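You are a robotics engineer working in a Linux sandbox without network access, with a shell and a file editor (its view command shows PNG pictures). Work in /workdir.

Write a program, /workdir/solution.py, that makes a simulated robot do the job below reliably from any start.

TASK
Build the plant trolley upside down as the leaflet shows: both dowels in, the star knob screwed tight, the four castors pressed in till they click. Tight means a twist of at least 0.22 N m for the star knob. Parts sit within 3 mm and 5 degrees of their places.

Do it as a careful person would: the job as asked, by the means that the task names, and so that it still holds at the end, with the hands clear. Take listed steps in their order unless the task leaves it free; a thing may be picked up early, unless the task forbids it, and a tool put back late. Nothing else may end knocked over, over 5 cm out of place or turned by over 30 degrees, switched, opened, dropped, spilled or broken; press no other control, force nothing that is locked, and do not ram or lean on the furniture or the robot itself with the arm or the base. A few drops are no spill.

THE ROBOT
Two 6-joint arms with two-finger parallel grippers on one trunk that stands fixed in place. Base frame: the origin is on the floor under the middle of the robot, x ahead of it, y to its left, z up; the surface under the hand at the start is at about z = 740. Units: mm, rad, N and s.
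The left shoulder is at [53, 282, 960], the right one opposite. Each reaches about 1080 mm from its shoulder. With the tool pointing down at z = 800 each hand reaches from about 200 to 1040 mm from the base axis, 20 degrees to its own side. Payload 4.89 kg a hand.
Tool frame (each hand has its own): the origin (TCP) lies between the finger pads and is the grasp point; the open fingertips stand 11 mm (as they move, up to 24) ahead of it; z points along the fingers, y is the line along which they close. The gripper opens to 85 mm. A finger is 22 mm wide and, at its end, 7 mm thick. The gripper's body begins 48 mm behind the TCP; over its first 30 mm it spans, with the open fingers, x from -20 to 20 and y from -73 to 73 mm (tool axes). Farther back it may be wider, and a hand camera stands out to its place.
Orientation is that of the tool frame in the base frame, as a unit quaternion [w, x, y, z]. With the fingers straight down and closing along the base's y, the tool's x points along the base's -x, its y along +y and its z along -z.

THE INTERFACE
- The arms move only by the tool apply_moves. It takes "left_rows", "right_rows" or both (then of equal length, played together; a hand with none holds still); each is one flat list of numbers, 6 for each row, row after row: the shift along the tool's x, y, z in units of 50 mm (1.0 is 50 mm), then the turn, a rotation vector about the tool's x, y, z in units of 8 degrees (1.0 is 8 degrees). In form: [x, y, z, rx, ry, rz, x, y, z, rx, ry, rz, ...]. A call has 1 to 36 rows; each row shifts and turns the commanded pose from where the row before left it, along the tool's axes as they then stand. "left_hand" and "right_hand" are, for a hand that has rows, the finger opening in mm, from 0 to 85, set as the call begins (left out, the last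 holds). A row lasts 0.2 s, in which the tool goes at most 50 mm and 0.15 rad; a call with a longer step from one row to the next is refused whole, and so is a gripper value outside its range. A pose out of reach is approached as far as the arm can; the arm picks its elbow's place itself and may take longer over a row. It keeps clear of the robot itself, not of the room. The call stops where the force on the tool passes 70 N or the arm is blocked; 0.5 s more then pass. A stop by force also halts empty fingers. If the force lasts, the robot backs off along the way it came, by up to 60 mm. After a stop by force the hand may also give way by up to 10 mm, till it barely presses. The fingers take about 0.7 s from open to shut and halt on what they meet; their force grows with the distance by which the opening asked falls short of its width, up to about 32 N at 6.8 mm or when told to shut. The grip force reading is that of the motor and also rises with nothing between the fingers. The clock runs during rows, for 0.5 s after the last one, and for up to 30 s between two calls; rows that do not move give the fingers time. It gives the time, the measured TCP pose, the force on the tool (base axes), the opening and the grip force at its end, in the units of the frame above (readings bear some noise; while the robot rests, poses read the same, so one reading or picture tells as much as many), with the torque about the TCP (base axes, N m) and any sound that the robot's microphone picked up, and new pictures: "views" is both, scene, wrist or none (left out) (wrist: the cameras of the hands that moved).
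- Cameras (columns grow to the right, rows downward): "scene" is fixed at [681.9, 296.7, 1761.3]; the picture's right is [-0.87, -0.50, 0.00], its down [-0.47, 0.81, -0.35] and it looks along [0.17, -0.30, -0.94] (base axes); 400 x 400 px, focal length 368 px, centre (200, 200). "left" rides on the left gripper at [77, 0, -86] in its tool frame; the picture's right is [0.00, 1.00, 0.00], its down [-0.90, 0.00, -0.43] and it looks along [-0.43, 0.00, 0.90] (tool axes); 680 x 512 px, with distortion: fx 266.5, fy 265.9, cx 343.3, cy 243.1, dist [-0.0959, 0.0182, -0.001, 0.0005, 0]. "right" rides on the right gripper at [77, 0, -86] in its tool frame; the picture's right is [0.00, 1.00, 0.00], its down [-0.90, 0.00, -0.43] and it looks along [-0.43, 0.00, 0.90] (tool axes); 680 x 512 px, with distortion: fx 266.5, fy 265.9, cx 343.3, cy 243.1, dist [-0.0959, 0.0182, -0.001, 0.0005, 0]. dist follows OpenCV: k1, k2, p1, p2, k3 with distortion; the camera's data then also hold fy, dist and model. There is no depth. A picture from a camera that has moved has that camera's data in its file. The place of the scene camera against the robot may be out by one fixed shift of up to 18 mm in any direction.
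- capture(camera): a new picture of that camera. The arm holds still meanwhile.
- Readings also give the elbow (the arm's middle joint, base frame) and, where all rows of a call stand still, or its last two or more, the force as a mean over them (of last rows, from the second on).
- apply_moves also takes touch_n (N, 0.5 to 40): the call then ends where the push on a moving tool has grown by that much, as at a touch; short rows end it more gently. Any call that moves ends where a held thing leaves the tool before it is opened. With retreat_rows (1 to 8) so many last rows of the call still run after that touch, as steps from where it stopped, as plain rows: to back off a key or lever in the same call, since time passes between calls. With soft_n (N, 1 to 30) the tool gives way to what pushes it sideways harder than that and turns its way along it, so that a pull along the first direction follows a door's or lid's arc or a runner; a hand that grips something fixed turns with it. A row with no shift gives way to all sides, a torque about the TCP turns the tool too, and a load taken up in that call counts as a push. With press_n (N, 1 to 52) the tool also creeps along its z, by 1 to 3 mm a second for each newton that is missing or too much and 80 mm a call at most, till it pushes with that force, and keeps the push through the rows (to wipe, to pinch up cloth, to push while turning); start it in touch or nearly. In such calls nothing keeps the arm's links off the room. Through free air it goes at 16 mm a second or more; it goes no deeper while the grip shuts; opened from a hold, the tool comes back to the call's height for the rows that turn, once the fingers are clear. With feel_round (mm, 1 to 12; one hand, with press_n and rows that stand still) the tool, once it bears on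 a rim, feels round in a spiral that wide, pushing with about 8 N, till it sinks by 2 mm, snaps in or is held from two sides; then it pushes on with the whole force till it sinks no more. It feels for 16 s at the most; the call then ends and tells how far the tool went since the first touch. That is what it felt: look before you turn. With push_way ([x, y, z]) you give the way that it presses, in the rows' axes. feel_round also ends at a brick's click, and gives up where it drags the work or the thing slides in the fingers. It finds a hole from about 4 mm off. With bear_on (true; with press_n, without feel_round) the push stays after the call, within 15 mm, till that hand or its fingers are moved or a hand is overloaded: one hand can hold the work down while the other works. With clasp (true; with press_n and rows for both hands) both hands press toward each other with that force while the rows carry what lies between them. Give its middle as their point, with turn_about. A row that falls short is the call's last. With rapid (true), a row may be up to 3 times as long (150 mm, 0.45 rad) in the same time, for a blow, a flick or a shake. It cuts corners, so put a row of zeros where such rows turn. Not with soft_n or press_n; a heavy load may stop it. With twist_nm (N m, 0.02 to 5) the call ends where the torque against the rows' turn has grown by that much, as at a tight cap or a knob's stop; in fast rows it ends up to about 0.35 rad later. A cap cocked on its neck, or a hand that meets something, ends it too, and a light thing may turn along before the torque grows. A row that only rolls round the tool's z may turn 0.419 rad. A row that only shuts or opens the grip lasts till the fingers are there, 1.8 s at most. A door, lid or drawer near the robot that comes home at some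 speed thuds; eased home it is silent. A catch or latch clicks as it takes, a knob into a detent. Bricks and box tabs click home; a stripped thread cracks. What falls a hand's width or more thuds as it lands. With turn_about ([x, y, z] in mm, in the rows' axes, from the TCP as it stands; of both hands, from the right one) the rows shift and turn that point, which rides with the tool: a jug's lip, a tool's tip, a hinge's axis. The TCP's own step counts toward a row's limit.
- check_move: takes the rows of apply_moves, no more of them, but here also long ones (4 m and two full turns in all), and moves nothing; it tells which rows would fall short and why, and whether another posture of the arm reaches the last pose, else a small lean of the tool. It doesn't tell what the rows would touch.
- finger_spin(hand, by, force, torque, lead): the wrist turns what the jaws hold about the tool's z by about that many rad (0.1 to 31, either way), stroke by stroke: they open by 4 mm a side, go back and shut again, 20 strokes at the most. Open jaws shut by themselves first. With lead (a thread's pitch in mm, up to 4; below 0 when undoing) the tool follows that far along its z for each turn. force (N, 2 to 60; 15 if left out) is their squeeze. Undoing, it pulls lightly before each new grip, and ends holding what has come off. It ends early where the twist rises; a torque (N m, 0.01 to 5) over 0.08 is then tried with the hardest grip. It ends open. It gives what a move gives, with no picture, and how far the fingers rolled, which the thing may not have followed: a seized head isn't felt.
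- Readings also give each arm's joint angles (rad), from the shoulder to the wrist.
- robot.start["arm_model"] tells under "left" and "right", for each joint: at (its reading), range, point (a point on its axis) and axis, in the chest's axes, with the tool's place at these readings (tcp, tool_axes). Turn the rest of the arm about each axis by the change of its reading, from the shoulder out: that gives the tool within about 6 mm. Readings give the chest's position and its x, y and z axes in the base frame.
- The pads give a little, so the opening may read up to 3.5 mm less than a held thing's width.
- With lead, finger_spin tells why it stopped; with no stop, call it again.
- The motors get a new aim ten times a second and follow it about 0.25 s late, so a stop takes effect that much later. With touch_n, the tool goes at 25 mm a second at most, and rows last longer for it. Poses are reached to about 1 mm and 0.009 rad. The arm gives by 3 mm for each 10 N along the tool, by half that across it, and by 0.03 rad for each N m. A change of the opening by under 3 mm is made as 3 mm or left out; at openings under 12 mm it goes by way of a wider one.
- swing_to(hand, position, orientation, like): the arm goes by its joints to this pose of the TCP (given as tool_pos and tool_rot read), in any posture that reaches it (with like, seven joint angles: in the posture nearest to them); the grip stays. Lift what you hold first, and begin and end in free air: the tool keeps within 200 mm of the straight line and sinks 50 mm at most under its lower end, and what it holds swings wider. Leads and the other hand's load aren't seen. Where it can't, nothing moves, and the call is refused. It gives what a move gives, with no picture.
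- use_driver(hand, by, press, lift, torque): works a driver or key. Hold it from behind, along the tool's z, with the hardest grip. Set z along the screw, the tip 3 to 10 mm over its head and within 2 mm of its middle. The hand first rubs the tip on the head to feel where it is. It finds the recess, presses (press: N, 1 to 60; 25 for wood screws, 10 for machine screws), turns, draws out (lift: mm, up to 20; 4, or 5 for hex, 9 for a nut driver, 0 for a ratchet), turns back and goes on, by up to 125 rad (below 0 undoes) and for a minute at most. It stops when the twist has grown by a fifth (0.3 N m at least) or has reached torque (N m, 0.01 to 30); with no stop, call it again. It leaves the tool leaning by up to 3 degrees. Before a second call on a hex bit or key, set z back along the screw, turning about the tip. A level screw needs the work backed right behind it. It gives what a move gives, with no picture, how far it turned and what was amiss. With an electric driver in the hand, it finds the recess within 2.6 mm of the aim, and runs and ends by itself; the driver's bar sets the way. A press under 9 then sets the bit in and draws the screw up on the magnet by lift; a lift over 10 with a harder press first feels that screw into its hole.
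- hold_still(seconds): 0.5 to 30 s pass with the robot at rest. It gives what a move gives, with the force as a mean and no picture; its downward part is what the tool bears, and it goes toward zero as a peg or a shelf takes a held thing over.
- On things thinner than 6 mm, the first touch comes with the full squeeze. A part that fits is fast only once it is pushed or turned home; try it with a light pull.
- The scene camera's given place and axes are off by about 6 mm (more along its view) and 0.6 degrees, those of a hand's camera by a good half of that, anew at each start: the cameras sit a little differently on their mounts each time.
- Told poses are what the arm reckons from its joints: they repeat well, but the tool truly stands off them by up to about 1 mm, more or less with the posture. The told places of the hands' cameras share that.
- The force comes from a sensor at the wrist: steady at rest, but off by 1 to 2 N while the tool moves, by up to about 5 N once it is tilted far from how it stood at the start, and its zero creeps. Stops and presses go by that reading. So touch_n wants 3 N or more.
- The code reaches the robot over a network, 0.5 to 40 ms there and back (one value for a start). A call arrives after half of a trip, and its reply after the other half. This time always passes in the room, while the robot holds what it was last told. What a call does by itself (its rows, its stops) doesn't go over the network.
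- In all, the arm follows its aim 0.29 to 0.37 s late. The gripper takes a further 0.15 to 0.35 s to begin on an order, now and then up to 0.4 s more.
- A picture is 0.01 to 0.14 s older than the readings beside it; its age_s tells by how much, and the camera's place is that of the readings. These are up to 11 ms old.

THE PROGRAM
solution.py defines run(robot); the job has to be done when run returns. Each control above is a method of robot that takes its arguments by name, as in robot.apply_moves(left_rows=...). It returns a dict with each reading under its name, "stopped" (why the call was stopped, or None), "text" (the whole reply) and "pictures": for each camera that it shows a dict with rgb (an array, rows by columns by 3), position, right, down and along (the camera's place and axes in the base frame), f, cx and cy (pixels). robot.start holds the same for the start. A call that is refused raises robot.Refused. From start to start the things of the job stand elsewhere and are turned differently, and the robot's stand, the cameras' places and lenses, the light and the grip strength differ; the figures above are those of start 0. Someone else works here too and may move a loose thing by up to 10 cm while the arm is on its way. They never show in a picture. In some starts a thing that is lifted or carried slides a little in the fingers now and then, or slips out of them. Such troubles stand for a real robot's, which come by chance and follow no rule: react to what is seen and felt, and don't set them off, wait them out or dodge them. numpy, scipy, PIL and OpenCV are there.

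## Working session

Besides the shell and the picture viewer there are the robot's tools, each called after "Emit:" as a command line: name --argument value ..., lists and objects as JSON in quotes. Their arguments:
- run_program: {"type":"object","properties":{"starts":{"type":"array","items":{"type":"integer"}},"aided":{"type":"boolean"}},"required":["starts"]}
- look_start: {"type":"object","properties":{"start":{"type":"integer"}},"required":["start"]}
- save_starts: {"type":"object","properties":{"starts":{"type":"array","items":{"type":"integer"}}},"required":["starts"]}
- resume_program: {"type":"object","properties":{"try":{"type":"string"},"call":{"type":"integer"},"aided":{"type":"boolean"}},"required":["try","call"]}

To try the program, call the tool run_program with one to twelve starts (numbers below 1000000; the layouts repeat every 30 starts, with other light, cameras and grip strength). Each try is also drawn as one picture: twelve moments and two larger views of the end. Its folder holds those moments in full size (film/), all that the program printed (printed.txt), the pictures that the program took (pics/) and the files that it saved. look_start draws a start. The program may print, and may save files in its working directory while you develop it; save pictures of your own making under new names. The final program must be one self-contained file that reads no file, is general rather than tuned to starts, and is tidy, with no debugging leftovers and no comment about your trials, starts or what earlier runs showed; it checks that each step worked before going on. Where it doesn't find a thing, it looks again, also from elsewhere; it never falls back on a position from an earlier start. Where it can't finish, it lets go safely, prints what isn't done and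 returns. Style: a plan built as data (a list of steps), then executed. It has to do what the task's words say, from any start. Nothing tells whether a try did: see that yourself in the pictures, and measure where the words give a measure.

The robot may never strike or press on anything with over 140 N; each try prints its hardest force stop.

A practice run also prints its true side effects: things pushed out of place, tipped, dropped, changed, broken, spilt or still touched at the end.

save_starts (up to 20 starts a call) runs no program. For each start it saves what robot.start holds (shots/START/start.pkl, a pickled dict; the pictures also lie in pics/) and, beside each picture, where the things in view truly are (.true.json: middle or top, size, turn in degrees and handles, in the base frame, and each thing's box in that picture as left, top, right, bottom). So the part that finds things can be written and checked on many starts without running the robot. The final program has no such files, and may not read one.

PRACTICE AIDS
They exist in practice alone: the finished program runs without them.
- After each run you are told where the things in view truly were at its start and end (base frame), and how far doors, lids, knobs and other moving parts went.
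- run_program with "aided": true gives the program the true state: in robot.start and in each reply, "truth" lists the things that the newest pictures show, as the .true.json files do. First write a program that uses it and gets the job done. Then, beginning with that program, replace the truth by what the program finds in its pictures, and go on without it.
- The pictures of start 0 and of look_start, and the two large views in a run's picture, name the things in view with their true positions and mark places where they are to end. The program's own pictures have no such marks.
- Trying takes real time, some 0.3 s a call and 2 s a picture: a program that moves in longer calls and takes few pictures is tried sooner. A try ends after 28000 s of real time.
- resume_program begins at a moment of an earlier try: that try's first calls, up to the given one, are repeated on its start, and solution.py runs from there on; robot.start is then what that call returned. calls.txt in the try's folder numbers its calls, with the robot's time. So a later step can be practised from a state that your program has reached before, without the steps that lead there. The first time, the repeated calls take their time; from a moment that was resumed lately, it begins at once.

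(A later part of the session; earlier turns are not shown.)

View /workdir/runs/027_start17/film.png

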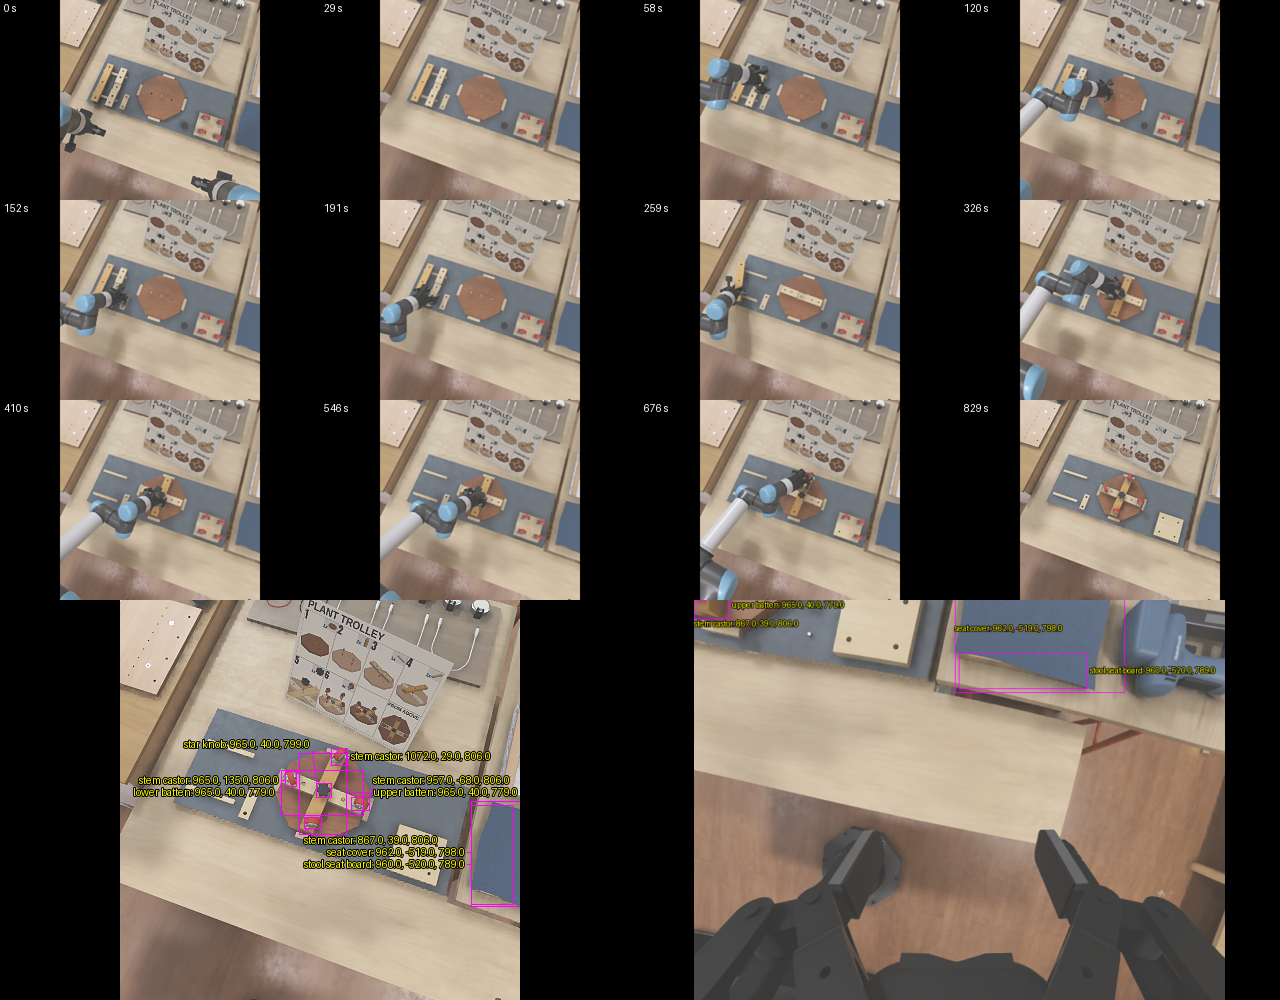

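```bash
cd /workdir && cut -c1-230 runs/027_start17/dev.txt | sed -n 1,140p
```

```text
  seed 95618
  mount left [1.71, -1.51, 6.04, -0.03, 0.09, -0.2]
  mount right [2.08, -1.46, 8.63, -0.12, 0.01, 0.33]
  found deck [964.9  40.  770. ] -89.9 0.0 0.91
  found dowel [840.8 230.8 770.1] 0.1 0.0 0.71
  found dowel [901.  230.9 768.5] -0.2 0.0 0.7
  found lower batten [935.8 303.  774.3] 0.1 0.0 0.89
  found upper batten [935.6 389.2 774.3] 0.1 0.0 0.96
  found star knob [ 850.3 -130.   771.1] 0.0 0.0 0.76
  found castor [ 925.  -311.1  803.2] -90.9 0.0 0.73
  found castor [ 924.8 -226.   803.5] -90.1 0.0 0.75
  found castor [ 845.1 -311.3  803.3] -89.7 0.0 0.72
  found castor [ 845.3 -226.3  803.2] -90.2 0.0 0.68
  missing [] views 13 cpu 66
PLAN dowel [840.8 230.8 770.1] left cost 0.17 w 10 play 20.0 gc 0.0 askew 0 | az -40 lean 35 cam 0.6 spare 245 roll 142 -> [964.9 100.  773. ] az -50 lean 35 cam 0.6 spare 81 roll 141 
  v14 located dowel at [841.9 230.6 766.7] yaw -40.0 tilt 0.0 sup 0.63 | err [ 1.9  0.6 -1.3] true yaw -90.0 tilt 0
  [39 112s] l jaws=0 p[835.7 236.  794. ] e[-0.2  0.4  0.2] er[-0.1 -0.1  0.3] F[-1.4 -0.6  2.7]  gap 10.0 spare 244 roll 143  
  v15 hold d[-0.7  0.  -0.6 -0.  -0.1 -0. ] dowel at [934.3 135.1 807.4] yaw -50.0 tilt 0.1 sup 0.71 | err [ 0.3  1.1 -1.6] true yaw -100.0 tilt 1
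  v15 work d[0.8 0.8 0.4] deck at [965.7  40.8 770.4] yaw -89.9 tilt 0.0 sup 0.92 | err [0.7 0.8 0.4] true yaw -90.0 tilt 0
  v16 hold d[ 2.7 -0.1 -2.5  0.  -0.2  0. ] dowel at [966.1 100.1 795.1] yaw -50.0 tilt 0.3 sup 0.68 | err [1.1 0.1 2.1] true yaw -100.0 tilt 1
  v16 work d[ 0.1 -0.1 -0.1] deck at [965.8  40.7 770.3] yaw -89.9 tilt 0.0 sup 0.94 | err [0.8 0.7 0.3] true yaw -90.0 tilt 0
  [48 124s] l touch_n=5 p[960.4 106.5 799. ] e[0. 0. 0.] er[-0.  0.  0.] F[-1.  -0.5  3.8]  gap 9.5 spare 82 roll 141 the force on the tool changed by as much as was as 
  [49 126s] l  p[960.4 106.5 798.8] e[0.  0.  5.8] er[-0.2 -0.2 -0.2] F[-2.6  0.2 11.8]  gap 9.5 spare 82 roll 141  
  [50 127s] l  p[960.5 106.6 798.8] e[0.1 0.1 7.5] er[-0.2 -0.3 -0.2] F[-3.8  0.2 15.9]  gap 9.5 spare 82 roll 141  
  v18 located dowel at [965.9 101.3 770.5] yaw -50.1 tilt 0.0 sup 0.60 | err [ 0.9  1.3 -2.5] true yaw -100.0 tilt 0 <<<<
PLAN dowel [901.  230.9 768.5] left cost 0.37 w 10 play 20.0 gc 0.0 askew 0 | az -30 lean 35 cam 0.6 spare 192 roll 153 -> [966.  -19.1 773.3] az -45 lean 35 cam 0.6 spare 44 roll 154 
  v20 located dowel at [901.8 230.6 765.6] yaw -30.2 tilt 0.0 sup 0.71 | err [ 1.8  0.6 -2.4] true yaw -90.0 tilt 0 <<<<
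  [67 152s] l jaws=0 p[895.4 234.  793. ] e[ 0.4 -0.6  0.3] er[ 0.  -0.2 -0.2] F[-1.9 -2.5  3. ]  gap 9.5 spare 191 roll 153  
  v21 hold d[-0.4 -0.  -0.3  0.  -0.   0. ] dowel at [933.7  13.9 808.6] yaw -45.0 tilt 0.2 sup 0.79 | err [ 0.7 -0.1 -3.4] true yaw -95.0 tilt 4 <<<<
  v21 work d[-0.1 -0.3 -0. ] deck at [965.9  40.6 770.3] yaw -89.8 tilt 0.0 sup 0.93 | err [0.9 0.6 0.3] true yaw -90.0 tilt 0
  v22 hold d[-0.  -0.1 -0.1  0.  -0.   0. ] dowel at [966.3 -19.  792. ] yaw -45.1 tilt 0.5 sup 0.57 | err [ 1.3 -0.  -3. ] true yaw -95.0 tilt 3 <<<<
  v22 work d[-0.4  0.1  0.1] deck at [965.4  40.7 770.4] yaw -89.9 tilt 0.0 sup 0.96 | err [0.4 0.7 0.4] true yaw -90.0 tilt 0
  [76 165s] l touch_n=5 p[961.2 -15.1 797.9] e[ 0.5 -0.5  0.2] er[-0.  -0.   0.2] F[ 0.2 -2.8  4. ]  gap 9.5 spare 43 roll 154  
  [77 166s] l  p[961.1 -15.  797.5] e[ 0.3 -0.4  5.6] er[-0.1 -0.2  0.2] F[-1.5 -2.2 11.9]  gap 9.5 spare 44 roll 154  
  [78 168s] l  p[961.3 -15.1 797.5] e[ 0.5 -0.5  7.5] er[-0.1 -0.4  0.2] F[-2.9 -0.1 14.9]  gap 9.5 spare 44 roll 154  
  v24 located dowel at [966.1 -19.5 768. ] yaw -44.7 tilt 0.0 sup 0.65 | err [ 1.1  0.5 -5. ] true yaw -94.0 tilt 0 <<<<
done: put in the dowels
PLAN lower batten [935.8 303.  774.3] left cost 0.82 w 40 play 20.0 gc 0.3 askew 18 | az -18 lean 45 cam 0.7 spare 236 roll 163 -> [965.5  40.8 779.4] az -90 lean 45 cam 0.7 spare 8 roll 92 
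  v26 located lower batten at [935.5 303.1 774.4] yaw 0.1 tilt 0.0 sup 0.88 | err [0.5 1.1 0.4] true yaw 0.0 tilt 0
  [96 194s] l jaws=0 p[884.3 302.1 794.2] e[-0.1 -0.9  2.1] er[-0.1  0.1  0.2] F[-1.6  0.2  6. ]  gap 40.0 spare 236 roll 163  
  v27 hold d[-1.6 -0.3  1.2  0.1 -3.   0. ] lower batten at [965.6  86.5 826.3] yaw -89.8 tilt 3.1 sup 0.76 | err [ 0.6  2.5 -0.7] true yaw -90.0 tilt 4 <<<<
  v27 work d[ 0.5  0.1 -0.2] deck at [966.1  40.8 770.2] yaw -89.9 tilt 0.0 sup 0.97 | err [1.1 0.8 0.2] true yaw -90.0 tilt 0
  v28 hold d[ 0.   0.1  0.1 -0.  -0.   0. ] lower batten at [966.   40.2 813.5] yaw -89.9 tilt 0.3 sup 0.75 | err [ 1.   2.2 -0.5] true yaw -90.0 tilt 1
  v28 work d[-0.3  0.  -0.1] deck at [965.8  40.8 770.1] yaw -89.9 tilt 0.0 sup 0.97 | err [0.8 0.8 0.1] true yaw -90.0 tilt 0
  [104 206s] l touch_n=5 p[965.6  92.  826.2] e[0. 0. 0.] er[-0. -0.  0.] F[-0.7  2.6  1.7]  gap 40.0 spare 8 roll 91 the force on the tool changed by as much as was as 
  [106 226s] l press_n=8 p[966.7  93.5 798.8] e[  1.1   1.5 -25.4] er[-0.3 -0.3 -2.8] F[0.7 1.3 9.9]  gap 40.0 spare 0 roll 87  
  [107 227s] l  p[966.6  93.5 798.8] e[-0.1  0.   7.5] er[-0.1 -0.1  0. ] F[ 2.6  0.9 12.6]  gap 40.0 spare 0 roll 87  
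  [110 232s] l  p[951.4 111.8 849.7] e[-2.  -0.5  1.7] er[ 0.3  0.3 -1.1] F[-0.5  1.5  1.9]  gap 60.0 spare 7 roll 82  
  v30 located lower batten at [965.   42.9 779.6] yaw -92.0 tilt 0.1 sup 0.80 | err [1.  2.9 0.6] true yaw -92.0 tilt 0 <<<<
done: lay the lower batten over stud and dowels
PLAN upper batten [935.6 389.2 774.3] left cost 0.63 w 40 play 20.0 gc 0.3 askew 18 | az 18 lean 40 cam 0.6 spare 223 roll -170 -> [965.   40.1 779.2] az -2 lean 40 cam 0.6 spare 112 roll -167 
  v32 located upper batten at [935.2 388.9 774.3] yaw 0.1 tilt 0.0 sup 0.97 | err [0.2 0.9 0.3] true yaw 0.0 tilt 0
  [125 258s] l jaws=0 p[886.5 387.7 794.4] e[ 0.3 -1.   1.8] er[-0.1  0.1  0. ] F[-0.9  0.1  4.8]  gap 40.0 spare 223 roll -170  
  v33 hold d[ 0.  -0.7  1.2 -0.  -4.   0.2] upper batten at [919.2  43.2 827.8] yaw -2.0 tilt 3.8 sup 0.93 | err [ 1.2  1.2 -0.2] true yaw -2.0 tilt 4
  v33 work d[ 0.   0.6 -0. ] lower batten at [964.7  40.9 779.4] yaw -92.0 tilt 0.0 sup 0.94 | err [0.7 0.9 0.4] true yaw -92.0 tilt 0
  v34 hold d[-0.1 -0.2  0.2 -0.   0.1  0.1] upper batten at [964.7  40.2 814.2] yaw -2.5 tilt 0.1 sup 0.94 | err [0.7 1.2 0.2] true yaw -3.0 tilt 0
  v34 work d[0.  0.2 0. ] lower batten at [964.6  41.1 779.4] yaw -92.0 tilt 0.0 sup 0.88 | err [0.6 1.1 0.4] true yaw -92.0 tilt 0
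  [134 273s] l touch_n=5 p[914.6  42.6 799.8] e[0. 0. 0.] er[0. 0. 0.] F[-1.4 -0.4  2.9]  gap 40.0 spare 120 roll -168 the force on the tool changed by as much as was as 
  [135 274s] l  p[914.6  42.5 799.6] e[ 0.  -0.1  5.8] er[ 0.3 -0.3 -0.1] F[-2.2 -0.3 12.6]  gap 40.0 spare 120 roll -168  
  [136 276s] l  p[914.6  42.5 799.5] e[ 0.1 -0.1  7.4] er[ 0.3 -0.4 -0.1] F[-2.6  0.2 14. ]  gap 40.0 spare 120 roll -168  
  v36 located upper batten at [964.1  41.  779.6] yaw -2.1 tilt 0.0 sup 0.91 | err [0.1 1.  0.6] true yaw -2.0 tilt 0
done: lay the upper batten across it
PLAN star knob [ 850.3 -130.   771.1] left cost 0.64 w 35.5 play 20.0 gc 0.0 askew 0 | az -60 lean 45 cam 0.7 spare 101 roll 149 -> [964.5  40.1 805. ] az -27 lean 45 cam 0.7 spare 98 roll 170 
  v38 located star knob at [ 850.8 -129.2  772. ] yaw -59.9 tilt 0.0 sup 0.77 | err [0.8 0.8 0.8] true yaw 0.0 tilt 0
  [154 308s] l jaws=0 p[ 846.  -121.5  782.6] e[-0.  -0.4  0.6] er[-0.1 -0.1  0.2] F[-1.2  0.4  3.4]  gap 35.5 spare 102 roll 149  
  v39 hold d[ 0.  -0.4  0.2  0.   0.   0. ] star knob at [925.   59.7 839.5] yaw -26.5 tilt 0.3 sup 0.76 | err [-0.   0.7  0.3] true yaw 33.0 tilt 0
  v39 work d[0.2 0.  0.2] deck at [964.7  40.1 770.5] yaw -90.5 tilt 0.0 sup 0.95 | err [0.7 1.1 0.5] true yaw -91.0 tilt 0
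  v40 hold d[ 0.  0. -0. -0.  0.  0.] star knob at [964.3  40.3 822.1] yaw -26.5 tilt 0.2 sup 0.77 | err [ 0.3  1.3 -0.1] true yaw 33.0 tilt 0
  v40 work d[-0.3  0.   0.2] deck at [964.3  40.2 770.6] yaw -90.5 tilt 0.0 sup 0.92 | err [0.3 1.2 0.6] true yaw -91.0 tilt 0
  [161 318s] l touch_n=5 p[956.   43.9 822.9] e[0. 0. 0.] er[-0. -0. -0.] F[-1.4 -0.2  4. ]  gap 35.5 spare 98 roll 170 the force on the tool changed by as much as was as 
  [162 319s] l  p[956.   43.9 822.9] e[0. 0. 0.] er[-0. -0. -0.] F[-1.3 -0.6  3.5] T[0.19, 0.17, 0.13] gap 35.5 spare 98 roll 170  
  [163 320s] l  p[955.9  44.  827. ] e[-0.1  0.1  0.1] er[-0.1 -0.1 -0.1] F[-1.6 -0.2  2.7] T[0.12, 0.08, 0.08] gap 35.5 spare 99 roll 170  
  [164 321s] l  p[955.9  44.3 822.9] e[-0.1  0.4  0. ] er[-0. -0. -0.] F[-2.3  0.3  3.5] T[0.13, 0.14, 0.07] gap 35.5 spare 99 roll 170  
  [165 324s] l  p[963.7  49.3 822.8] e[ 0.1 -0.   4.1] er[-0.  -0.  -0.1] F[0.  1.6 8. ] T[0.14, 0.0, 0.14] gap 35.5 spare 10 roll 101  
  [166 325s] l  p[963.7  49.2 822.8] e[ 0.2 -0.1 -0. ] er[-0.   0.1 -0.3] F[-0.7  1.8  2.3] T[0.07, -0.08, 0.07] gap 35.5 spare 10 roll 100  
  [167 326s] l  p[963.7  48.9 824.2] e[ 0.2 -0.4 -2.6] er[ 0.1  0.1 -0.2] F[-0.6  1.7 -5.6] T[0.1, -0.08, 0.08] gap 35.5 spare 10 roll 101  
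  [168 328s] l  p[963.7  49.  822.7] e[ 0.2 -0.3 -0.1] er[-0.  -0.  -0.1] F[ 0.2  0.2 -1.5] T[0.08, -0.09, 0.1] gap 35.5 spare 11 roll 101  
  [240 633s] l jaws=0 twist_nm=0.45 p[958.9  47.3 814.9] e[0. 0. 0.] er[ 0. -0. -0.] F[-4.9  1.7  4.4] T[0.42, -0.01, -0.12] gap 35.5 spare 77 roll 142 the torque grew by the amount asked; the commanded pose is now the measured on
  [241 634s] l  p[959.5  47.5 815. ] e[ 0.2 -0.1  0.4] er[-0.4 -0.1  1.1] F[-2.9  2.6  4.2] T[0.55, 0.36, 0.28] gap 35.5 spare 75 roll 141  
  [242 635s] l  p[960.5  48.  815.1] e[0.9 0.1 0.6] er[-0.3 -0.1  1.7] F[3.1 1.9 3. ] T[-0.24, 0.23, 0.6] gap 35.5 spare 72 roll 139  
  [243 636s] l  p[960.8  48.2 815.1] e[0.9 0.1 0.6] er[-0.3 -0.1  2. ] F[ 7.  -0.4  3.2] T[-0.04, 0.49, 0.94] gap 35.5 spare 68 roll 136  
  [244 638s] l  p[961.2  48.4 815. ] e[0.9 0.1 0.5] er[-0.2 -0.1  1.8] F[8.5 0.  3.1] T[-0.15, 0.41, 0.91] gap 35.5 spare 64 roll 133  
  [245 639s] l  p[961.5  48.6 814.9] e[0.8 0.2 0.4] er[-0.2 -0.2  1.7] F[-4.5  5.7  2.8] T[0.29, -0.32, 0.4] gap 35.5 spare 60 roll 130  
  [246 640s] l  p[961.9  48.8 814.8] e[0.9 0.2 0.3] er[-0.2 -0.3  2.1] F[-4.1  4.5  3. ] T[0.34, -0.61, 0.52] gap 35.5 spare 55 roll 127  
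  [247 641s] l  p[962.3  49.  814.8] e[0.9 0.3 0.3] er[-0.  -0.3  2. ] F[0.9 2.1 2.9] T[0.02, -0.68, 1.06] gap 35.5 spare 50 roll 123  
  [248 643s] l  p[962.7  49.2 814.8] e[0.9 0.4 0.3] er[-0.1 -0.2  2. ] F[3.1 0.2 2.9] T[-0.08, -0.6, 1.23] gap 36.0 spare 45 roll 120  
  [249 644s] l  p[963.1  49.3 814.8] e[0.9 0.3 0.3] er[-0.2 -0.2  2.3] F[1.2 1.5 2.5] T[-0.13, -0.72, 1.21] gap 36.0 spare 40 roll 117  
  [250 645s] l  p[963.1  49.3 814.7] e[1.  0.4 0.2] er[-0.3 -0.2  1.2] F[2.1 2.8 2.8] T[0.22, 0.4, 0.1] gap 36.0 spare 40 roll 117  
  v42 located star knob at [965.6  40.6 804.7] yaw -72.9 tilt 0.0 sup 0.86 | err [0.6 0.6 0.5] true yaw -13.0 tilt 0
done: screw the star knob tight
PLAN castor [ 845.3 -226.3  803.2] left cost 0.81 w 23 play 20.0 gc 0.1 askew 0 | az -90 lean 60 cam 0.9 spare 19 roll 125 -> [1074.8   28.8  819.3] az -34 lean 60 cam 0.9 spare 7 roll 167 
  v44 located castor at [ 845.5 -225.2  804.4] yaw -89.9 tilt 0.0 sup 0.76 | err [0.5 1.1 1.3] true yaw -90.0 tilt 0
  [265 669s] l jaws=0 p[ 845.8 -207.9  806.8] e[ 0.3  0.1 -0.1] er[0.2 0.1 0. ] F[-0.3  2.8  3.3]  gap 23.1 spare 20 roll 125  
  v45 hold d[ 0.5 -0.  -0.3 -0.   0.2 -0.1] castor at [1038.1   53.8  859.8] yaw -33.7 tilt 0.2 sup 0.72 | err [0.2 1.  1.7] true yaw -33.0 tilt 1
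  v45 work d[ 0.  0. -0.] upper batten at [964.9  41.1 779.6] yaw -3.5 tilt 0.0 sup 0.75 | err [-0.1  1.1  0.6] true yaw -4.0 tilt 0
  v46 hold d[ 0.2 -0.3 -0.1 -0.   0.1 -0.1] castor at [1074.4   29.   842.4] yaw -33.5 tilt 0.1 sup 0.72 | err [-0.5  1.2  2.3] true yaw -33.0 tilt 1 <<<<
  v46 work d[0. 0. 0.] upper batten at [964.6  40.9 779.2] yaw -3.5 tilt 0.0 sup 0.78 | err [-0.4  0.9  0.2] true yaw -4.0 tilt 0
  [274 682s] l touch_n=5 p[1059.6   38.   823.9] e[ 0.6 -0.1  3.1] er[-0.1 -0.3  0.1] F[-2.   1.   7.7]  gap 23.1 spare 8 roll 167  
  [275 684s] l  p[1059.4   38.2  822.3] e[ 0.4  0.  14.9] er[-0.5 -0.8  0. ] F[-6.7  2.4 25.8]  gap 23.1 spare 8 roll 167  snap
  [276 686s] l  p[1059.4   38.2  822.4] e[0.4 0.1 0.6] er[-0.4 -0.6 -0. ] F[-3.8  1.1  6.3]  gap 23.1 spare 8 roll 167  snap
  v48 located castor at [1073.9   29.3  821.4] yaw -33.1 tilt 0.0 sup 0.74 | err [0.  1.5 2.3] true yaw -33.0 tilt 0 <<<<
PLAN castor [ 924.8 -226.   803.5] right cost 0.39 w 23 play 20.0 gc 0.0 askew 0 | az 90 lean 50 cam 0.8 spare 61 roll -76 -> [963.2 134.  819.6] az 41 lean 50 cam 0.8 spare 24 roll -166 
  [284 703s] r jaws=85 p[ 924.5 -292.8  875.1] e[-0.2  2.4  1.8] er[-0.2 -0.3  0.3] F[-1.  -0.9  0.5]  gap 85.2 spare 52 roll -70  
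  v50 located castor at [ 924.6 -226.1  804. ] yaw -89.5 tilt 0.0 sup 0.77 | err [-0.4  0.1  0.9] true yaw -90.0 tilt 0
  [294 716s] r jaws=0 p[ 924.4 -235.8  808.7] e[-0.3 -0.5 -0. ] er[-0.3 -0.   0.2] F[-1.2 -0.2  1.4]  gap 22.8 spare 59 roll -75  
  [296 721s] r jaws=None p[920.3  97.6 862.9] e[-1.9 -0.2 -1.4] er[-0.4  0.1  0.3] F[-0.5 -1.2  1.1]  gap 22.8 spare 72 roll -165  
  v51 hold d[ 0.   0.2 -0.  -0.   0.   0. ] castor at [929.8 103.5 860. ] yaw -138.7 tilt 0.3 sup 0.75 | err [-0.5  0.   0.9] true yaw -139.0 tilt 0
  v51 work d[ 0.  -0.2 -0. ] lower batten at [964.3  40.3 779.5] yaw -93.6 tilt 0.0 sup 0.91 | err [-0.7  0.3  0.5] true yaw -93.0 tilt 0
  v52 hold d[ 0.2  0.1  0.1  0.   0.  -0. ] castor at [962.9 133.  842.8] yaw -138.7 tilt 0.4 sup 0.76 | err [-0.3 -0.5  0.7] true yaw -139.0 tilt 0
  v52 work d[ 0. -0.  0.] lower batten at [964.5  40.6 779.6] yaw -93.7 tilt 0.0 sup 0.74 | err [-0.5  0.6  0.6] true yaw -93.0 tilt 0
  [302 729s] r touch_n=5 p[955.4 126.6 826. ] e[ 0.4 -0.1  1.9] er[ 0.2 -0.3 -0. ] F[-1.  -1.4  4.4]  gap 22.8 spare 26 roll -166  
  [303 731s] r  p[954.7 126.4 824.4] e[-0.3 -0.3 15. ] er[ 0.7 -1.1 -0. ] F[-6.1 -4.1 22.7]  gap 22.8 spare 27 roll -166  snap
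  [304 732s] r  p[955.2 126.7 824.7] e[0.2 0.1 0.8] er[ 0.4 -0.5  0. ] F[-0.8 -1.4  4.1]  gap 22.8 spare 26 roll -166  snap
  v54 located castor at [962.5 132.8 820.6] yaw -138.8 tilt 0.0 sup 0.75 | err [-0.8 -0.7  1.5] true yaw -139.0 tilt 0
PLAN castor [ 925.  -311.1  803.2] right cost 0.14 w 23 play 20.0 gc 0.0 askew 0 | az 89 lean 50 cam 0.8 spare 57 roll -69 -> [956.4 -70.2 819.3] az 81 lean 50 cam 0.8 spare 44 roll -106 
  v56 located castor at [ 924.8 -311.2  804. ] yaw -90.2 tilt 0.0 sup 0.73 | err [-0.2  0.1  0.9] true yaw -90.0 tilt 0
  [321 760s] r jaws=0 p[ 924.2 -320.5  808.9] e[-0.5 -0.1  0.2] er[ 0.3 -0.1 -0.1] F[-1.8  0.1  1.2]  gap 22.8 spare 56 roll -68  
  v57 hold d[ 0.1 -0.1  0.4  0.   0.  -0. ] castor at [ 949.2 -114.1  860.1] yaw -98.8 tilt 0.3 sup 0.71 | err [-0.5  0.2  1. ] true yaw -98.0 tilt 0
  v57 work d[-0.1 -0.   0. ] lower batten at [964.8  41.1 778.3] yaw -93.5 tilt 0.0 sup 0.95 | err [-0.2  1.1 -0.7] true yaw -94.0 tilt 0
  v58 hold d[-0.   0.2 -0.2  0.   0.   0. ] castor at [957.1 -70.3 841.2] yaw -98.2 tilt 0.1 sup 0.71 | err [-0.6 -0.1  1.1] true yaw -98.0 tilt 0
  v58 work d[ 0. -0.  0.] lower batten at [964.8  40.5 778.8] yaw -93.5 tilt 0.0 sup 0.94 | err [-0.2  0.5 -0.2] true yaw -94.0 tilt 0
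  [328 772s] r touch_n=5 p[955.1 -79.7 826.4] e[0. 0. 0.] er[-0.  0. -0.] F[-1.9  0.1  1.8]  gap 22.8 spare 43 roll -105 the force on the tool changed by as much as was as 
  [329 774s] r  p[955.4 -80.3 824.9] e[ 0.3 -0.6 15. ] er[ 0.7 -0.3  0.2] F[-6.2  0.9 26.2]  gap 22.8 spare 43 roll -105  snap
  [330 775s] r  p[955.5 -79.8 825.2] e[ 0.4 -0.1  0.9] er[ 0.1 -0.   0.2] F[-0.8  0.3  3.3]  gap 22.8 spare 42 roll -105  snap
  v60 located castor at [956.8 -71.3 821.9] yaw -97.7 tilt 0.0 sup 0.75 | err [ 0.1 -1.1  2.8] true yaw -98.0 tilt 0 <<<<
PLAN castor [ 845.1 -311.3  803.3] right cost 0.07 w 23 play 20.0 gc 0.0 askew 0 | az 90 lean 50 cam 0.8 spare 131 roll -66 -> [867.3  36.9 818.6] az 101 lean 50 cam 0.8 spare 41 roll -86 
  v62 located castor at [ 844.7 -311.2  804.1] yaw -89.8 tilt 0.0 sup 0.76 | err [-0.3  0.1  1. ] true yaw -90.0 tilt 0
  [346 800s] r jaws=0 p[ 844.6 -319.6  809.6] e[-0.1  0.8  0.7] er[-0.1 -0.1 -0.3] F[-2.  -0.6  0.8]  gap 22.8 spare 134 roll -66  
  v63 hold d[-3.7  0.1  2.9  0.   1.1 -0.1] castor at [877.2  -7.5 854.3] yaw -79.1 tilt 1.3 sup 0.74 | err [-0.3  0.   2.2] true yaw -79.0 tilt 1
  v63 work d[ 0.1 -0.  -0. ] upper batten at [965.1  40.6 779.4] yaw -3.8 tilt 0.0 sup 0.95 | err [0.1 0.6 0.4] true yaw -4.0 tilt 0
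  v64 hold d[-0.   0.   0.1  0.  -0.  -0. ] castor at [867.1  36.5 842.2] yaw -78.7 tilt 0.1 sup 0.71 | err [-0.3 -0.3  1.1] true yaw -78.0 tilt 1
  v64 work d[-0.  -0.1  0. ] upper batten at [964.8  40.4 779.4] yaw -3.9 tilt 0.0 sup 0.90 | err [-0.2  0.4  0.4] true yaw -4.0 tilt 0
  [353 812s] r touch_n=5 p[868.8  28.3 832.5] e[0. 0. 0.] er[-0. -0. -0.] F[-0.6  0.4  1.7]  gap 22.8 spare 40 roll -87 the force on the tool changed by as much as was as 
  [354 814s] r  p[869.2  28.  831.1] e[ 0.4 -0.3 15.1] er[ 0.7 -0.1  0.1] F[-7.5  0.7 27.7]  gap 22.8 spare 41 roll -86  snap
  [355 816s] r  p[869.2  28.2 831.3] e[ 0.4 -0.   0.7] er[ 0.5 -0.1  0. ] F[-1.8  0.2  3.8]  gap 22.8 spare 41 roll -86  snap
  v66 located castor at [867.4  36.2 820.2] yaw -78.0 tilt 0.0 sup 0.77 | err [-0.  -0.6  1.1] true yaw -78.0 tilt 0
done: press in the castors
calls 362 views 67 cpu 94
```

```bash
cd /workdir && for s in 12 16; do echo == $s; sed -n '/done: screw/,$p' runs/027_start$s/dev.txt | grep -v " work d" | cut -c1-200 | awk '/does not go in|slipped|not where/{f=NR} {a[NR]=$0} END{for(i=1;i<=NR;i++) if(i>=f-26 && i<=f+14) print a[i]}'; done
```

```text
== 12
done: screw the star knob tight
PLAN castor [ 845.3 -226.   803.1] left cost 0.97 w 23 play 20.0 gc 0.1 askew 0 | az -90 lean 60 cam 0.9 spare 18 roll 125 -> [1075.    28.2  819.3] az -29 lean 60 cam 0.9 spare 9 roll 170 
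  v44 located castor at [ 845.  -225.   803.5] yaw -89.8 tilt 0.0 sup 0.65 | err [-0.1  1.2  0.4] true yaw -90.0 tilt 0
  [264 659s] l jaws=0 p[ 844.5 -207.2  806.3] e[-0.4  0.7  0.3] er[ 0.4 -0.3  0.5] F[-0.8  2.7 -0.7]  gap 22.7 spare 22 roll 126  
  [266 664s] l jaws=None p[1018.6   59.7  863.7] e[-1.4  1.1  1.7] er[ 0.2 -0.1  0.2] F[ 3.2  2.2 -3.4]  gap 22.7 spare 61 roll 170  
  v45 hold d[ 0.2  0.1  0.2 -0.   0.3  0.1] castor at [1035.2   50.2  858.9] yaw -29.1 tilt 0.3 sup 0.60 | err [0.3 0.3 0.8] true yaw -29.0 tilt 0
  v46 hold d[ 0.2 -0.  -0.1 -0.   0.1  0. ] castor at [1074.1   28.8  842.8] yaw -28.6 tilt 0.2 sup 0.60 | err [0.1 0.8 0.7] true yaw -29.0 tilt 0
  [274 674s] l touch_n=5 p[1058.4   36.9  823.9] e[0.3 0.3 1.9] er[-0.2 -0.4 -0. ] F[ 3.   1.7 -0.1]  gap 22.7 spare 11 roll 171  
  [275 676s] l  p[1058.1   36.4  822.1] e[-0.  -0.2 14.7] er[-0.4 -1.3 -0. ] F[ 1.5  2.4 17.6]  gap 22.7 spare 11 roll 171  snap
  [276 677s] l  p[1058.2   36.4  822.2] e[ 0.1 -0.2  0.6] er[-0.4 -1.  -0.1] F[ 6.3  0.6 -1.2]  gap 22.7 spare 11 roll 171  snap
  v48 located castor at [1074.7   28.1  820.3] yaw -28.2 tilt 3.5 sup 0.65 | err [0.5 1.  1.1] true yaw -29.0 tilt 0
PLAN castor [ 924.8 -225.9  803.6] right cost 0.37 w 23 play 20.0 gc 0.0 askew 0 | az 89 lean 50 cam 0.8 spare 64 roll -77 -> [962.2 132.4 819.4] az 42 lean 50 cam 0.8 spare 25 roll -166 
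  v50 located castor at [ 925.1 -226.   803.7] yaw -89.9 tilt 0.0 sup 0.72 | err [0.1 0.2 0.6] true yaw -90.0 tilt 0
  [293 706s] r jaws=0 p[ 925.9 -235.1  808.8] e[0.8 0.2 0.3] er[ 0.1 -0.1 -0.1] F[-0.9  1.5 -0.8]  gap 22.7 spare 60 roll -76  
  v51 hold d[-11.5  -0.2  -0.3  -0.   10.3  -0.1] castor at [924.   97.8 853.3] yaw -138.0 tilt 10.5 sup 0.42 | err [10.4  9.9  7.8] true yaw -139.0 tilt 40 <<<<
  v52 hold d[-9.1 -0.2  2.  -0.   5.1 -0. ] castor at [950.1 123.4 835.9] yaw -138.3 tilt 5.1 sup 0.60 | err [ 8.6  8.7 -2. ] true yaw -140.0 tilt 50 <<<<
press in the castors: the castor does not go in
  v53 hold d[ 1.8  0.5  2.4 -0.  -9.2 -0. ] castor at [ 926.5 -225.9  826.5] yaw -89.9 tilt 9.1 sup 0.61 | err [-0.5  9.2 -2.8] true yaw -92.0 tilt 55 <<<<
  [305 725s] r touch_n=5 p[ 925.4 -222.7  834. ] e[0. 0. 0.] er[-0.  0. -0.] F[-0.3  2.1 -1. ]  gap 22.7 spare 59 roll -80 the force on the tool changed by as much as was as 
  [307 729s] r press_n=8 p[ 925.7 -218.7  827.3] e[0. 0. 0.] er[-0. -0. -0.] F[-1.   1.5  1.3]  gap 22.7 spare 60 roll -81 it sank and bears again, or is held from two sides; the commanded pose is now
  [308 730s] r  p[ 925.7 -218.5  831.3] e[-0.   0.2  4.5] er[ 0.   0.1 -0.2] F[-1.   1.3 -1.9]  gap 22.7 spare 59 roll -82  
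  [310 734s] r  p[ 926.4 -232.8  885.6] e[ 0.3 -0.1  4.7] er[ 0.  -0.   0.1] F[-0.9  1.1 -1.1]  gap 43.5 spare 53 roll -80  
PLAN castor [ 925.7 -221.9  811.8] right cost 0.35 w 23 play 20.0 gc 0.0 askew 0 | az 90 lean 50 cam 0.8 spare 61 roll -77 -> [963.1 132.8 819. ] az 42 lean 50 cam 0.8 spare 24 roll -166 
  v55 located castor at [ 924.  -219.3  803.7] yaw -91.2 tilt 0.0 sup 0.28 | err [25.  -4.   5.6] true yaw 157.0 tilt 94 <<<<
press in the castors: the castor is not where it was
PLAN castor [ 924.7 -310.9  803.6] right cost 0.38 w 23 play 20.0 gc 0.0 askew 0 | az 89 lean 50 cam 0.8 spare 59 roll -70 -> [963.1 132.8 819. ] az 42 lean 50 cam 0.8 spare 24 roll -166 
  v59 located castor at [ 925.2 -310.9  804.2] yaw -90.1 tilt 0.0 sup 0.71 | err [0.2 0.4 1.1] true yaw -90.0 tilt 0
  [328 766s] r jaws=0 p[ 925.7 -319.7  809.4] e[0.5 0.4 0.4] er[ 0.1 -0.1  0.2] F[-0.6  1.8 -0.3]  gap 23.0 spare 53 roll -68  
  v60 hold d[-0.3 -0.  -0.2 -0.  -0.  -0. ] castor at [929.6 102.6 859.8] yaw -138.3 tilt 0.2 sup 0.65 | err [ 0.2 -0.9  0.7] true yaw -138.0 tilt 1
  v61 hold d[0.1 0.2 0.3 0.  0.  0. ] castor at [963.4 132.9 842.4] yaw -138.2 tilt 0.6 sup 0.73 | err [ 0.2 -0.6  1.3] true yaw -138.0 tilt 1
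  [336 780s] r touch_n=5 p[956.1 126.6 826.9] e[-0.2 -0.2  2.2] er[-0.1  0.1  0. ] F[-3.7  0.9  4.1]  gap 23.0 spare 25 roll -166  
  [337 782s] r  p[956.  126.3 825.2] e[-0.3 -0.6 14.9] er[ 0.3 -0.6 -0. ] F[-5.7 -0.8 20.8]  gap 22.7 spare 26 roll -166  snap
  [338 783s] r  p[956.5 126.5 825.5] e[ 0.2 -0.3  0.8] er[ 0.2 -0.1 -0. ] F[-2.1  1.5  4.3]  gap 22.7 spare 25 roll -166  snap
  v63 located castor at [962.4 132.2 820.7] yaw -138.2 tilt 0.0 sup 0.73 | err [ 0.1 -0.3  1.6] true yaw -138.0 tilt 0
PLAN castor [ 845.1 -311.   803.1] right cost 0.15 w 23 play 20.0 gc 0.0 askew 0 | az 90 lean 50 cam 0.8 spare 132 roll -66 -> [958.1 -70.7 819. ] az 82 lean 50 cam 0.8 spare 41 roll -105 
  [345 797s] r jaws=85 p[ 843.9 -379.6  875.5] e[-1.5  0.6  2.6] er[-0.2  0.5 -0.2] F[-1.3  2.7 -1.7]  gap 85.1 spare 114 roll -61  
  v65 located castor at [ 845.1 -310.7  803.1] yaw -89.9 tilt 0.0 sup 0.70 | err [0.1 0.5 0. ] true yaw -90.0 tilt 0
  [355 810s] r jaws=0 p[ 844.9 -319.6  807.1] e[-0.2  0.3 -0.8] er[-0.2 -0.2 -0.2] F[-0.8  2.  -0.9]  gap 22.7 spare 134 roll -66  
  v66 hold d[-0.   0.2 -0.1  0.   0.  -0. ] castor at [ 952.4 -115.6  859.6] yaw -98.6 tilt 0.1 sup 0.65 | err [ 0.7 -0.4  0.5] true yaw -98.0 tilt 0
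== 16
done: screw the star knob tight
PLAN castor [ 844.4 -225.6  803. ] left cost 0.82 w 23 play 20.0 gc 0.1 askew 0 | az -90 lean 60 cam 0.9 spare 20 roll 125 -> [1073.8   29.8  818.8] az -32 lean 60 cam 0.9 spare 9 roll 168 
  v44 located castor at [ 844.7 -225.2  803.8] yaw -89.6 tilt 0.0 sup 0.65 | err [-0.4  0.1  0.7] true yaw -90.0 tilt 0
  [264 674s] l jaws=0 p[ 844.5 -207.5  805.7] e[-0.   0.5 -0.6] er[0.1 0.2 0.2] F[1.7 0.  0.5]  gap 23.2 spare 22 roll 126  
  v45 hold d[-0.5  0.2 -0.3 -0.   0.1  0.1] castor at [1036.    54.6  858.5] yaw -32.6 tilt 0.3 sup 0.63 | err [-0.9  0.8  0.4] true yaw -33.0 tilt 0
  v46 hold d[ 0.  -0.  -0.1 -0.   0.1  0. ] castor at [1073.8   30.1  841.3] yaw -32.7 tilt 0.3 sup 0.58 | err [-1.   0.3  0.2] true yaw -33.0 tilt 0
  [273 688s] l touch_n=5 p[1059.    39.6  823. ] e[0.3 0.1 2.8] er[-0.  -0.2  0.2] F[1.3 0.7 0.1]  gap 22.9 spare 10 roll 168  
  [274 690s] l  p[1058.7   39.2  821.1] e[ 0.  -0.3 14.6] er[-0.4 -1.2  0.2] F[-2.7  1.4 16.6]  gap 22.9 spare 10 roll 168  snap
  [275 691s] l  p[1058.8   39.2  821.3] e[ 0.1 -0.3  0.7] er[-0.2 -0.4 -0. ] F[ 1.   1.  -3.6]  gap 22.9 spare 9 roll 168  snap
  v48 located castor at [1073.4   30.1  819.5] yaw -32.5 tilt 0.0 sup 0.62 | err [-0.5  0.4  0.4] true yaw -32.0 tilt 0
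PLAN castor [ 924.2 -225.6  803. ] right cost 0.37 w 23 play 20.0 gc 0.0 askew 0 | az 90 lean 50 cam 0.8 spare 62 roll -77 -> [960.4 133.2 818.6] az 42 lean 50 cam 0.8 spare 26 roll -165 
  v50 located castor at [ 924.  -225.9  804.1] yaw -89.8 tilt 0.0 sup 0.78 | err [-1.   0.3  1. ] true yaw -90.0 tilt 0
  [290 719s] r jaws=0 p[ 923.9 -235.1  808.7] e[-0.1  0.  -0.1] er[-0.2  0.1 -0.1] F[3.  0.9 1.3]  gap 22.9 spare 61 roll -76  
  v51 hold d[-3.8  0.   3.5  0.   0.8 -0. ] castor at [927.4 103.2 852.7] yaw -137.7 tilt 0.7 sup 0.75 | err [-0.8 -0.2  1.7] true yaw -137.0 tilt 0
  v52 hold d[-0.1 -0.1 -0.2  0.   0.  -0. ] castor at [960.8 132.6 842.9] yaw -137.6 tilt 0.3 sup 0.77 | err [-0.5  0.   0.8] true yaw -137.0 tilt 1
  [300 734s] r touch_n=5 p[953.4 127.3 831.4] e[-0.2  0.5  2. ] er[-0.1 -0.1  0. ] F[1.3 0.1 1.8]  gap 22.9 spare 26 roll -165  
  [301 736s] r  p[953.3 126.7 830. ] e[-0.4 -0.1 15.1] er[ 0.4 -0.8  0.1] F[-1.8 -2.2 19.6]  gap 22.9 spare 27 roll -165  snap
  [302 738s] r  p[953.7 126.9 830.3] e[0.1 0.1 0.8] er[ 0.2 -0.3 -0. ] F[3.3 0.9 1.4]  gap 22.9 spare 26 roll -165  snap
  v54 located castor at [959.9 132.8 820.8] yaw -137.3 tilt 0.0 sup 0.78 | err [-0.5  0.4  1.7] true yaw -137.0 tilt 0
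PLAN castor [ 924.3 -310.8  803. ] right cost 0.13 w 23 play 20.0 gc 0.0 askew 0 | az 89 lean 50 cam 0.8 spare 58 roll -69 -> [958.2 -70.4 819.4] az 82 lean 50 cam 0.8 spare 39 roll -104 
  v56 located castor at [ 924.3 -310.8  803.9] yaw -90.2 tilt 0.0 sup 0.73 | err [-0.7 -0.6  0.8] true yaw -90.0 tilt 0
  [318 766s] r jaws=0 p[ 924.8 -320.6  808.6] e[ 0.5 -0.5 -0. ] er[-0.4  0.3 -0. ] F[3.2 0.8 3.2]  gap 22.9 spare 54 roll -69  
  [320 770s] r jaws=None p[ 948.5 -148.4  858.2] e[0. 0. 0.] er[0. 0. 0.] F[2.9 0.5 0. ]  gap 0.0 spare 54 roll -96 the held thing left the tool; the commanded pose is now the measured one 
press in the castors: the castor slipped out of the fingers
PLAN castor [ 844.3 -310.7  803.1] right cost 0.11 w 23 play 20.0 gc 0.0 askew 0 | az 90 lean 50 cam 0.8 spare 134 roll -66 -> [958.2 -70.4 819.4] az 82 lean 50 cam 0.8 spare 39 roll -104 
  v60 located castor at [ 844.3 -310.8  803.8] yaw -90.2 tilt 0.0 sup 0.72 | err [-0.7 -0.6  0.7] true yaw -90.0 tilt 0
  [334 798s] r jaws=0 p[ 844.6 -319.9  808. ] e[ 0.3  0.2 -0.6] er[-0.  -0.1 -0.1] F[2.7 1.2 1.6]  gap 23.2 spare 135 roll -66  
  v61 hold d[-0.2 -0.3 -0.4 -0.   0.  -0. ] castor at [ 952.  -115.4  860.1] yaw -97.8 tilt 0.2 sup 0.69 | err [-0.6 -0.2  1. ] true yaw -98.0 tilt 0
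  v62 hold d[ 0.1  0.  -0.  -0.   0.   0. ] castor at [959.2 -69.7 841.7] yaw -97.8 tilt 0.2 sup 0.62 | err [-0.4 -0.4  0.6] true yaw -98.0 tilt 0
  [344 813s] r touch_n=5 p[957.9 -78.8 836.7] e[0. 0. 0.] er[0. 0. 0.] F[ 3.   1.  -0.6]  gap 23.2 spare 37 roll -104 the force on the tool changed by as much as was as 
  [346 832s] r press_n=8 p[958.7 -82.3 824.5] e[  0.8  -3.5 -10.2] er[ 2.6 -0.  -0.8] F[ 8.2 15.6  8.3]  gap 22.9 spare 41 roll -105  
  [347 834s] r  p[958.5 -83.5 822.9] e[-0.2 -1.2 14.9] er[ 0.2 -0.2  0.1] F[ 4.8 14.1 24.2]  gap 22.9 spare 42 roll -104  snap
  [348 835s] r  p[957.7 -82.7 823.2] e[-1.  -0.4  0.8] er[-0.6  0.2 -0.2] F[ 7.  13.1  0.1]  gap 22.9 spare 42 roll -105  snap
  [350 840s] r  p[ 955.3 -110.1  871.3] e[-0.3 -5.9  1.1] er[-1.2  0.5 -0.1] F[ 2.6  1.1 -0.3]  gap 42.8 spare 46 roll -103  
  v64 located castor at [958.9 -72.4 821.2] yaw -98.6 tilt 0.0 sup 0.79 | err [-0.8 -1.2  2.1] true yaw -98.0 tilt 0 <<<<
PLAN castor [ 897.3 -283.3  785.2] right cost 1.24 w 39.5 play 20.0 gc 0.6 askew 0 | az 77 lean 32 cam -0.5 spare 120 roll 85 -> [870.5  52.4 818.8] az -37 lean 58 cam 0.8 spare 38 roll 122 
  v66 located castor at [ 898.7 -282.1  784. ] yaw -12.5 tilt 93.3 sup 0.77 | err [ 0.3  1.2 -0.2] true yaw -13.0 tilt 94
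  [364 865s] r jaws=0 p[ 896.8 -288.9  798.9] e[-0.2  0.4  0.4] er[ 0.   0.  -0.2] F[1.5 0.2 0.7]  gap 39.6 spare 122 roll 87  
```

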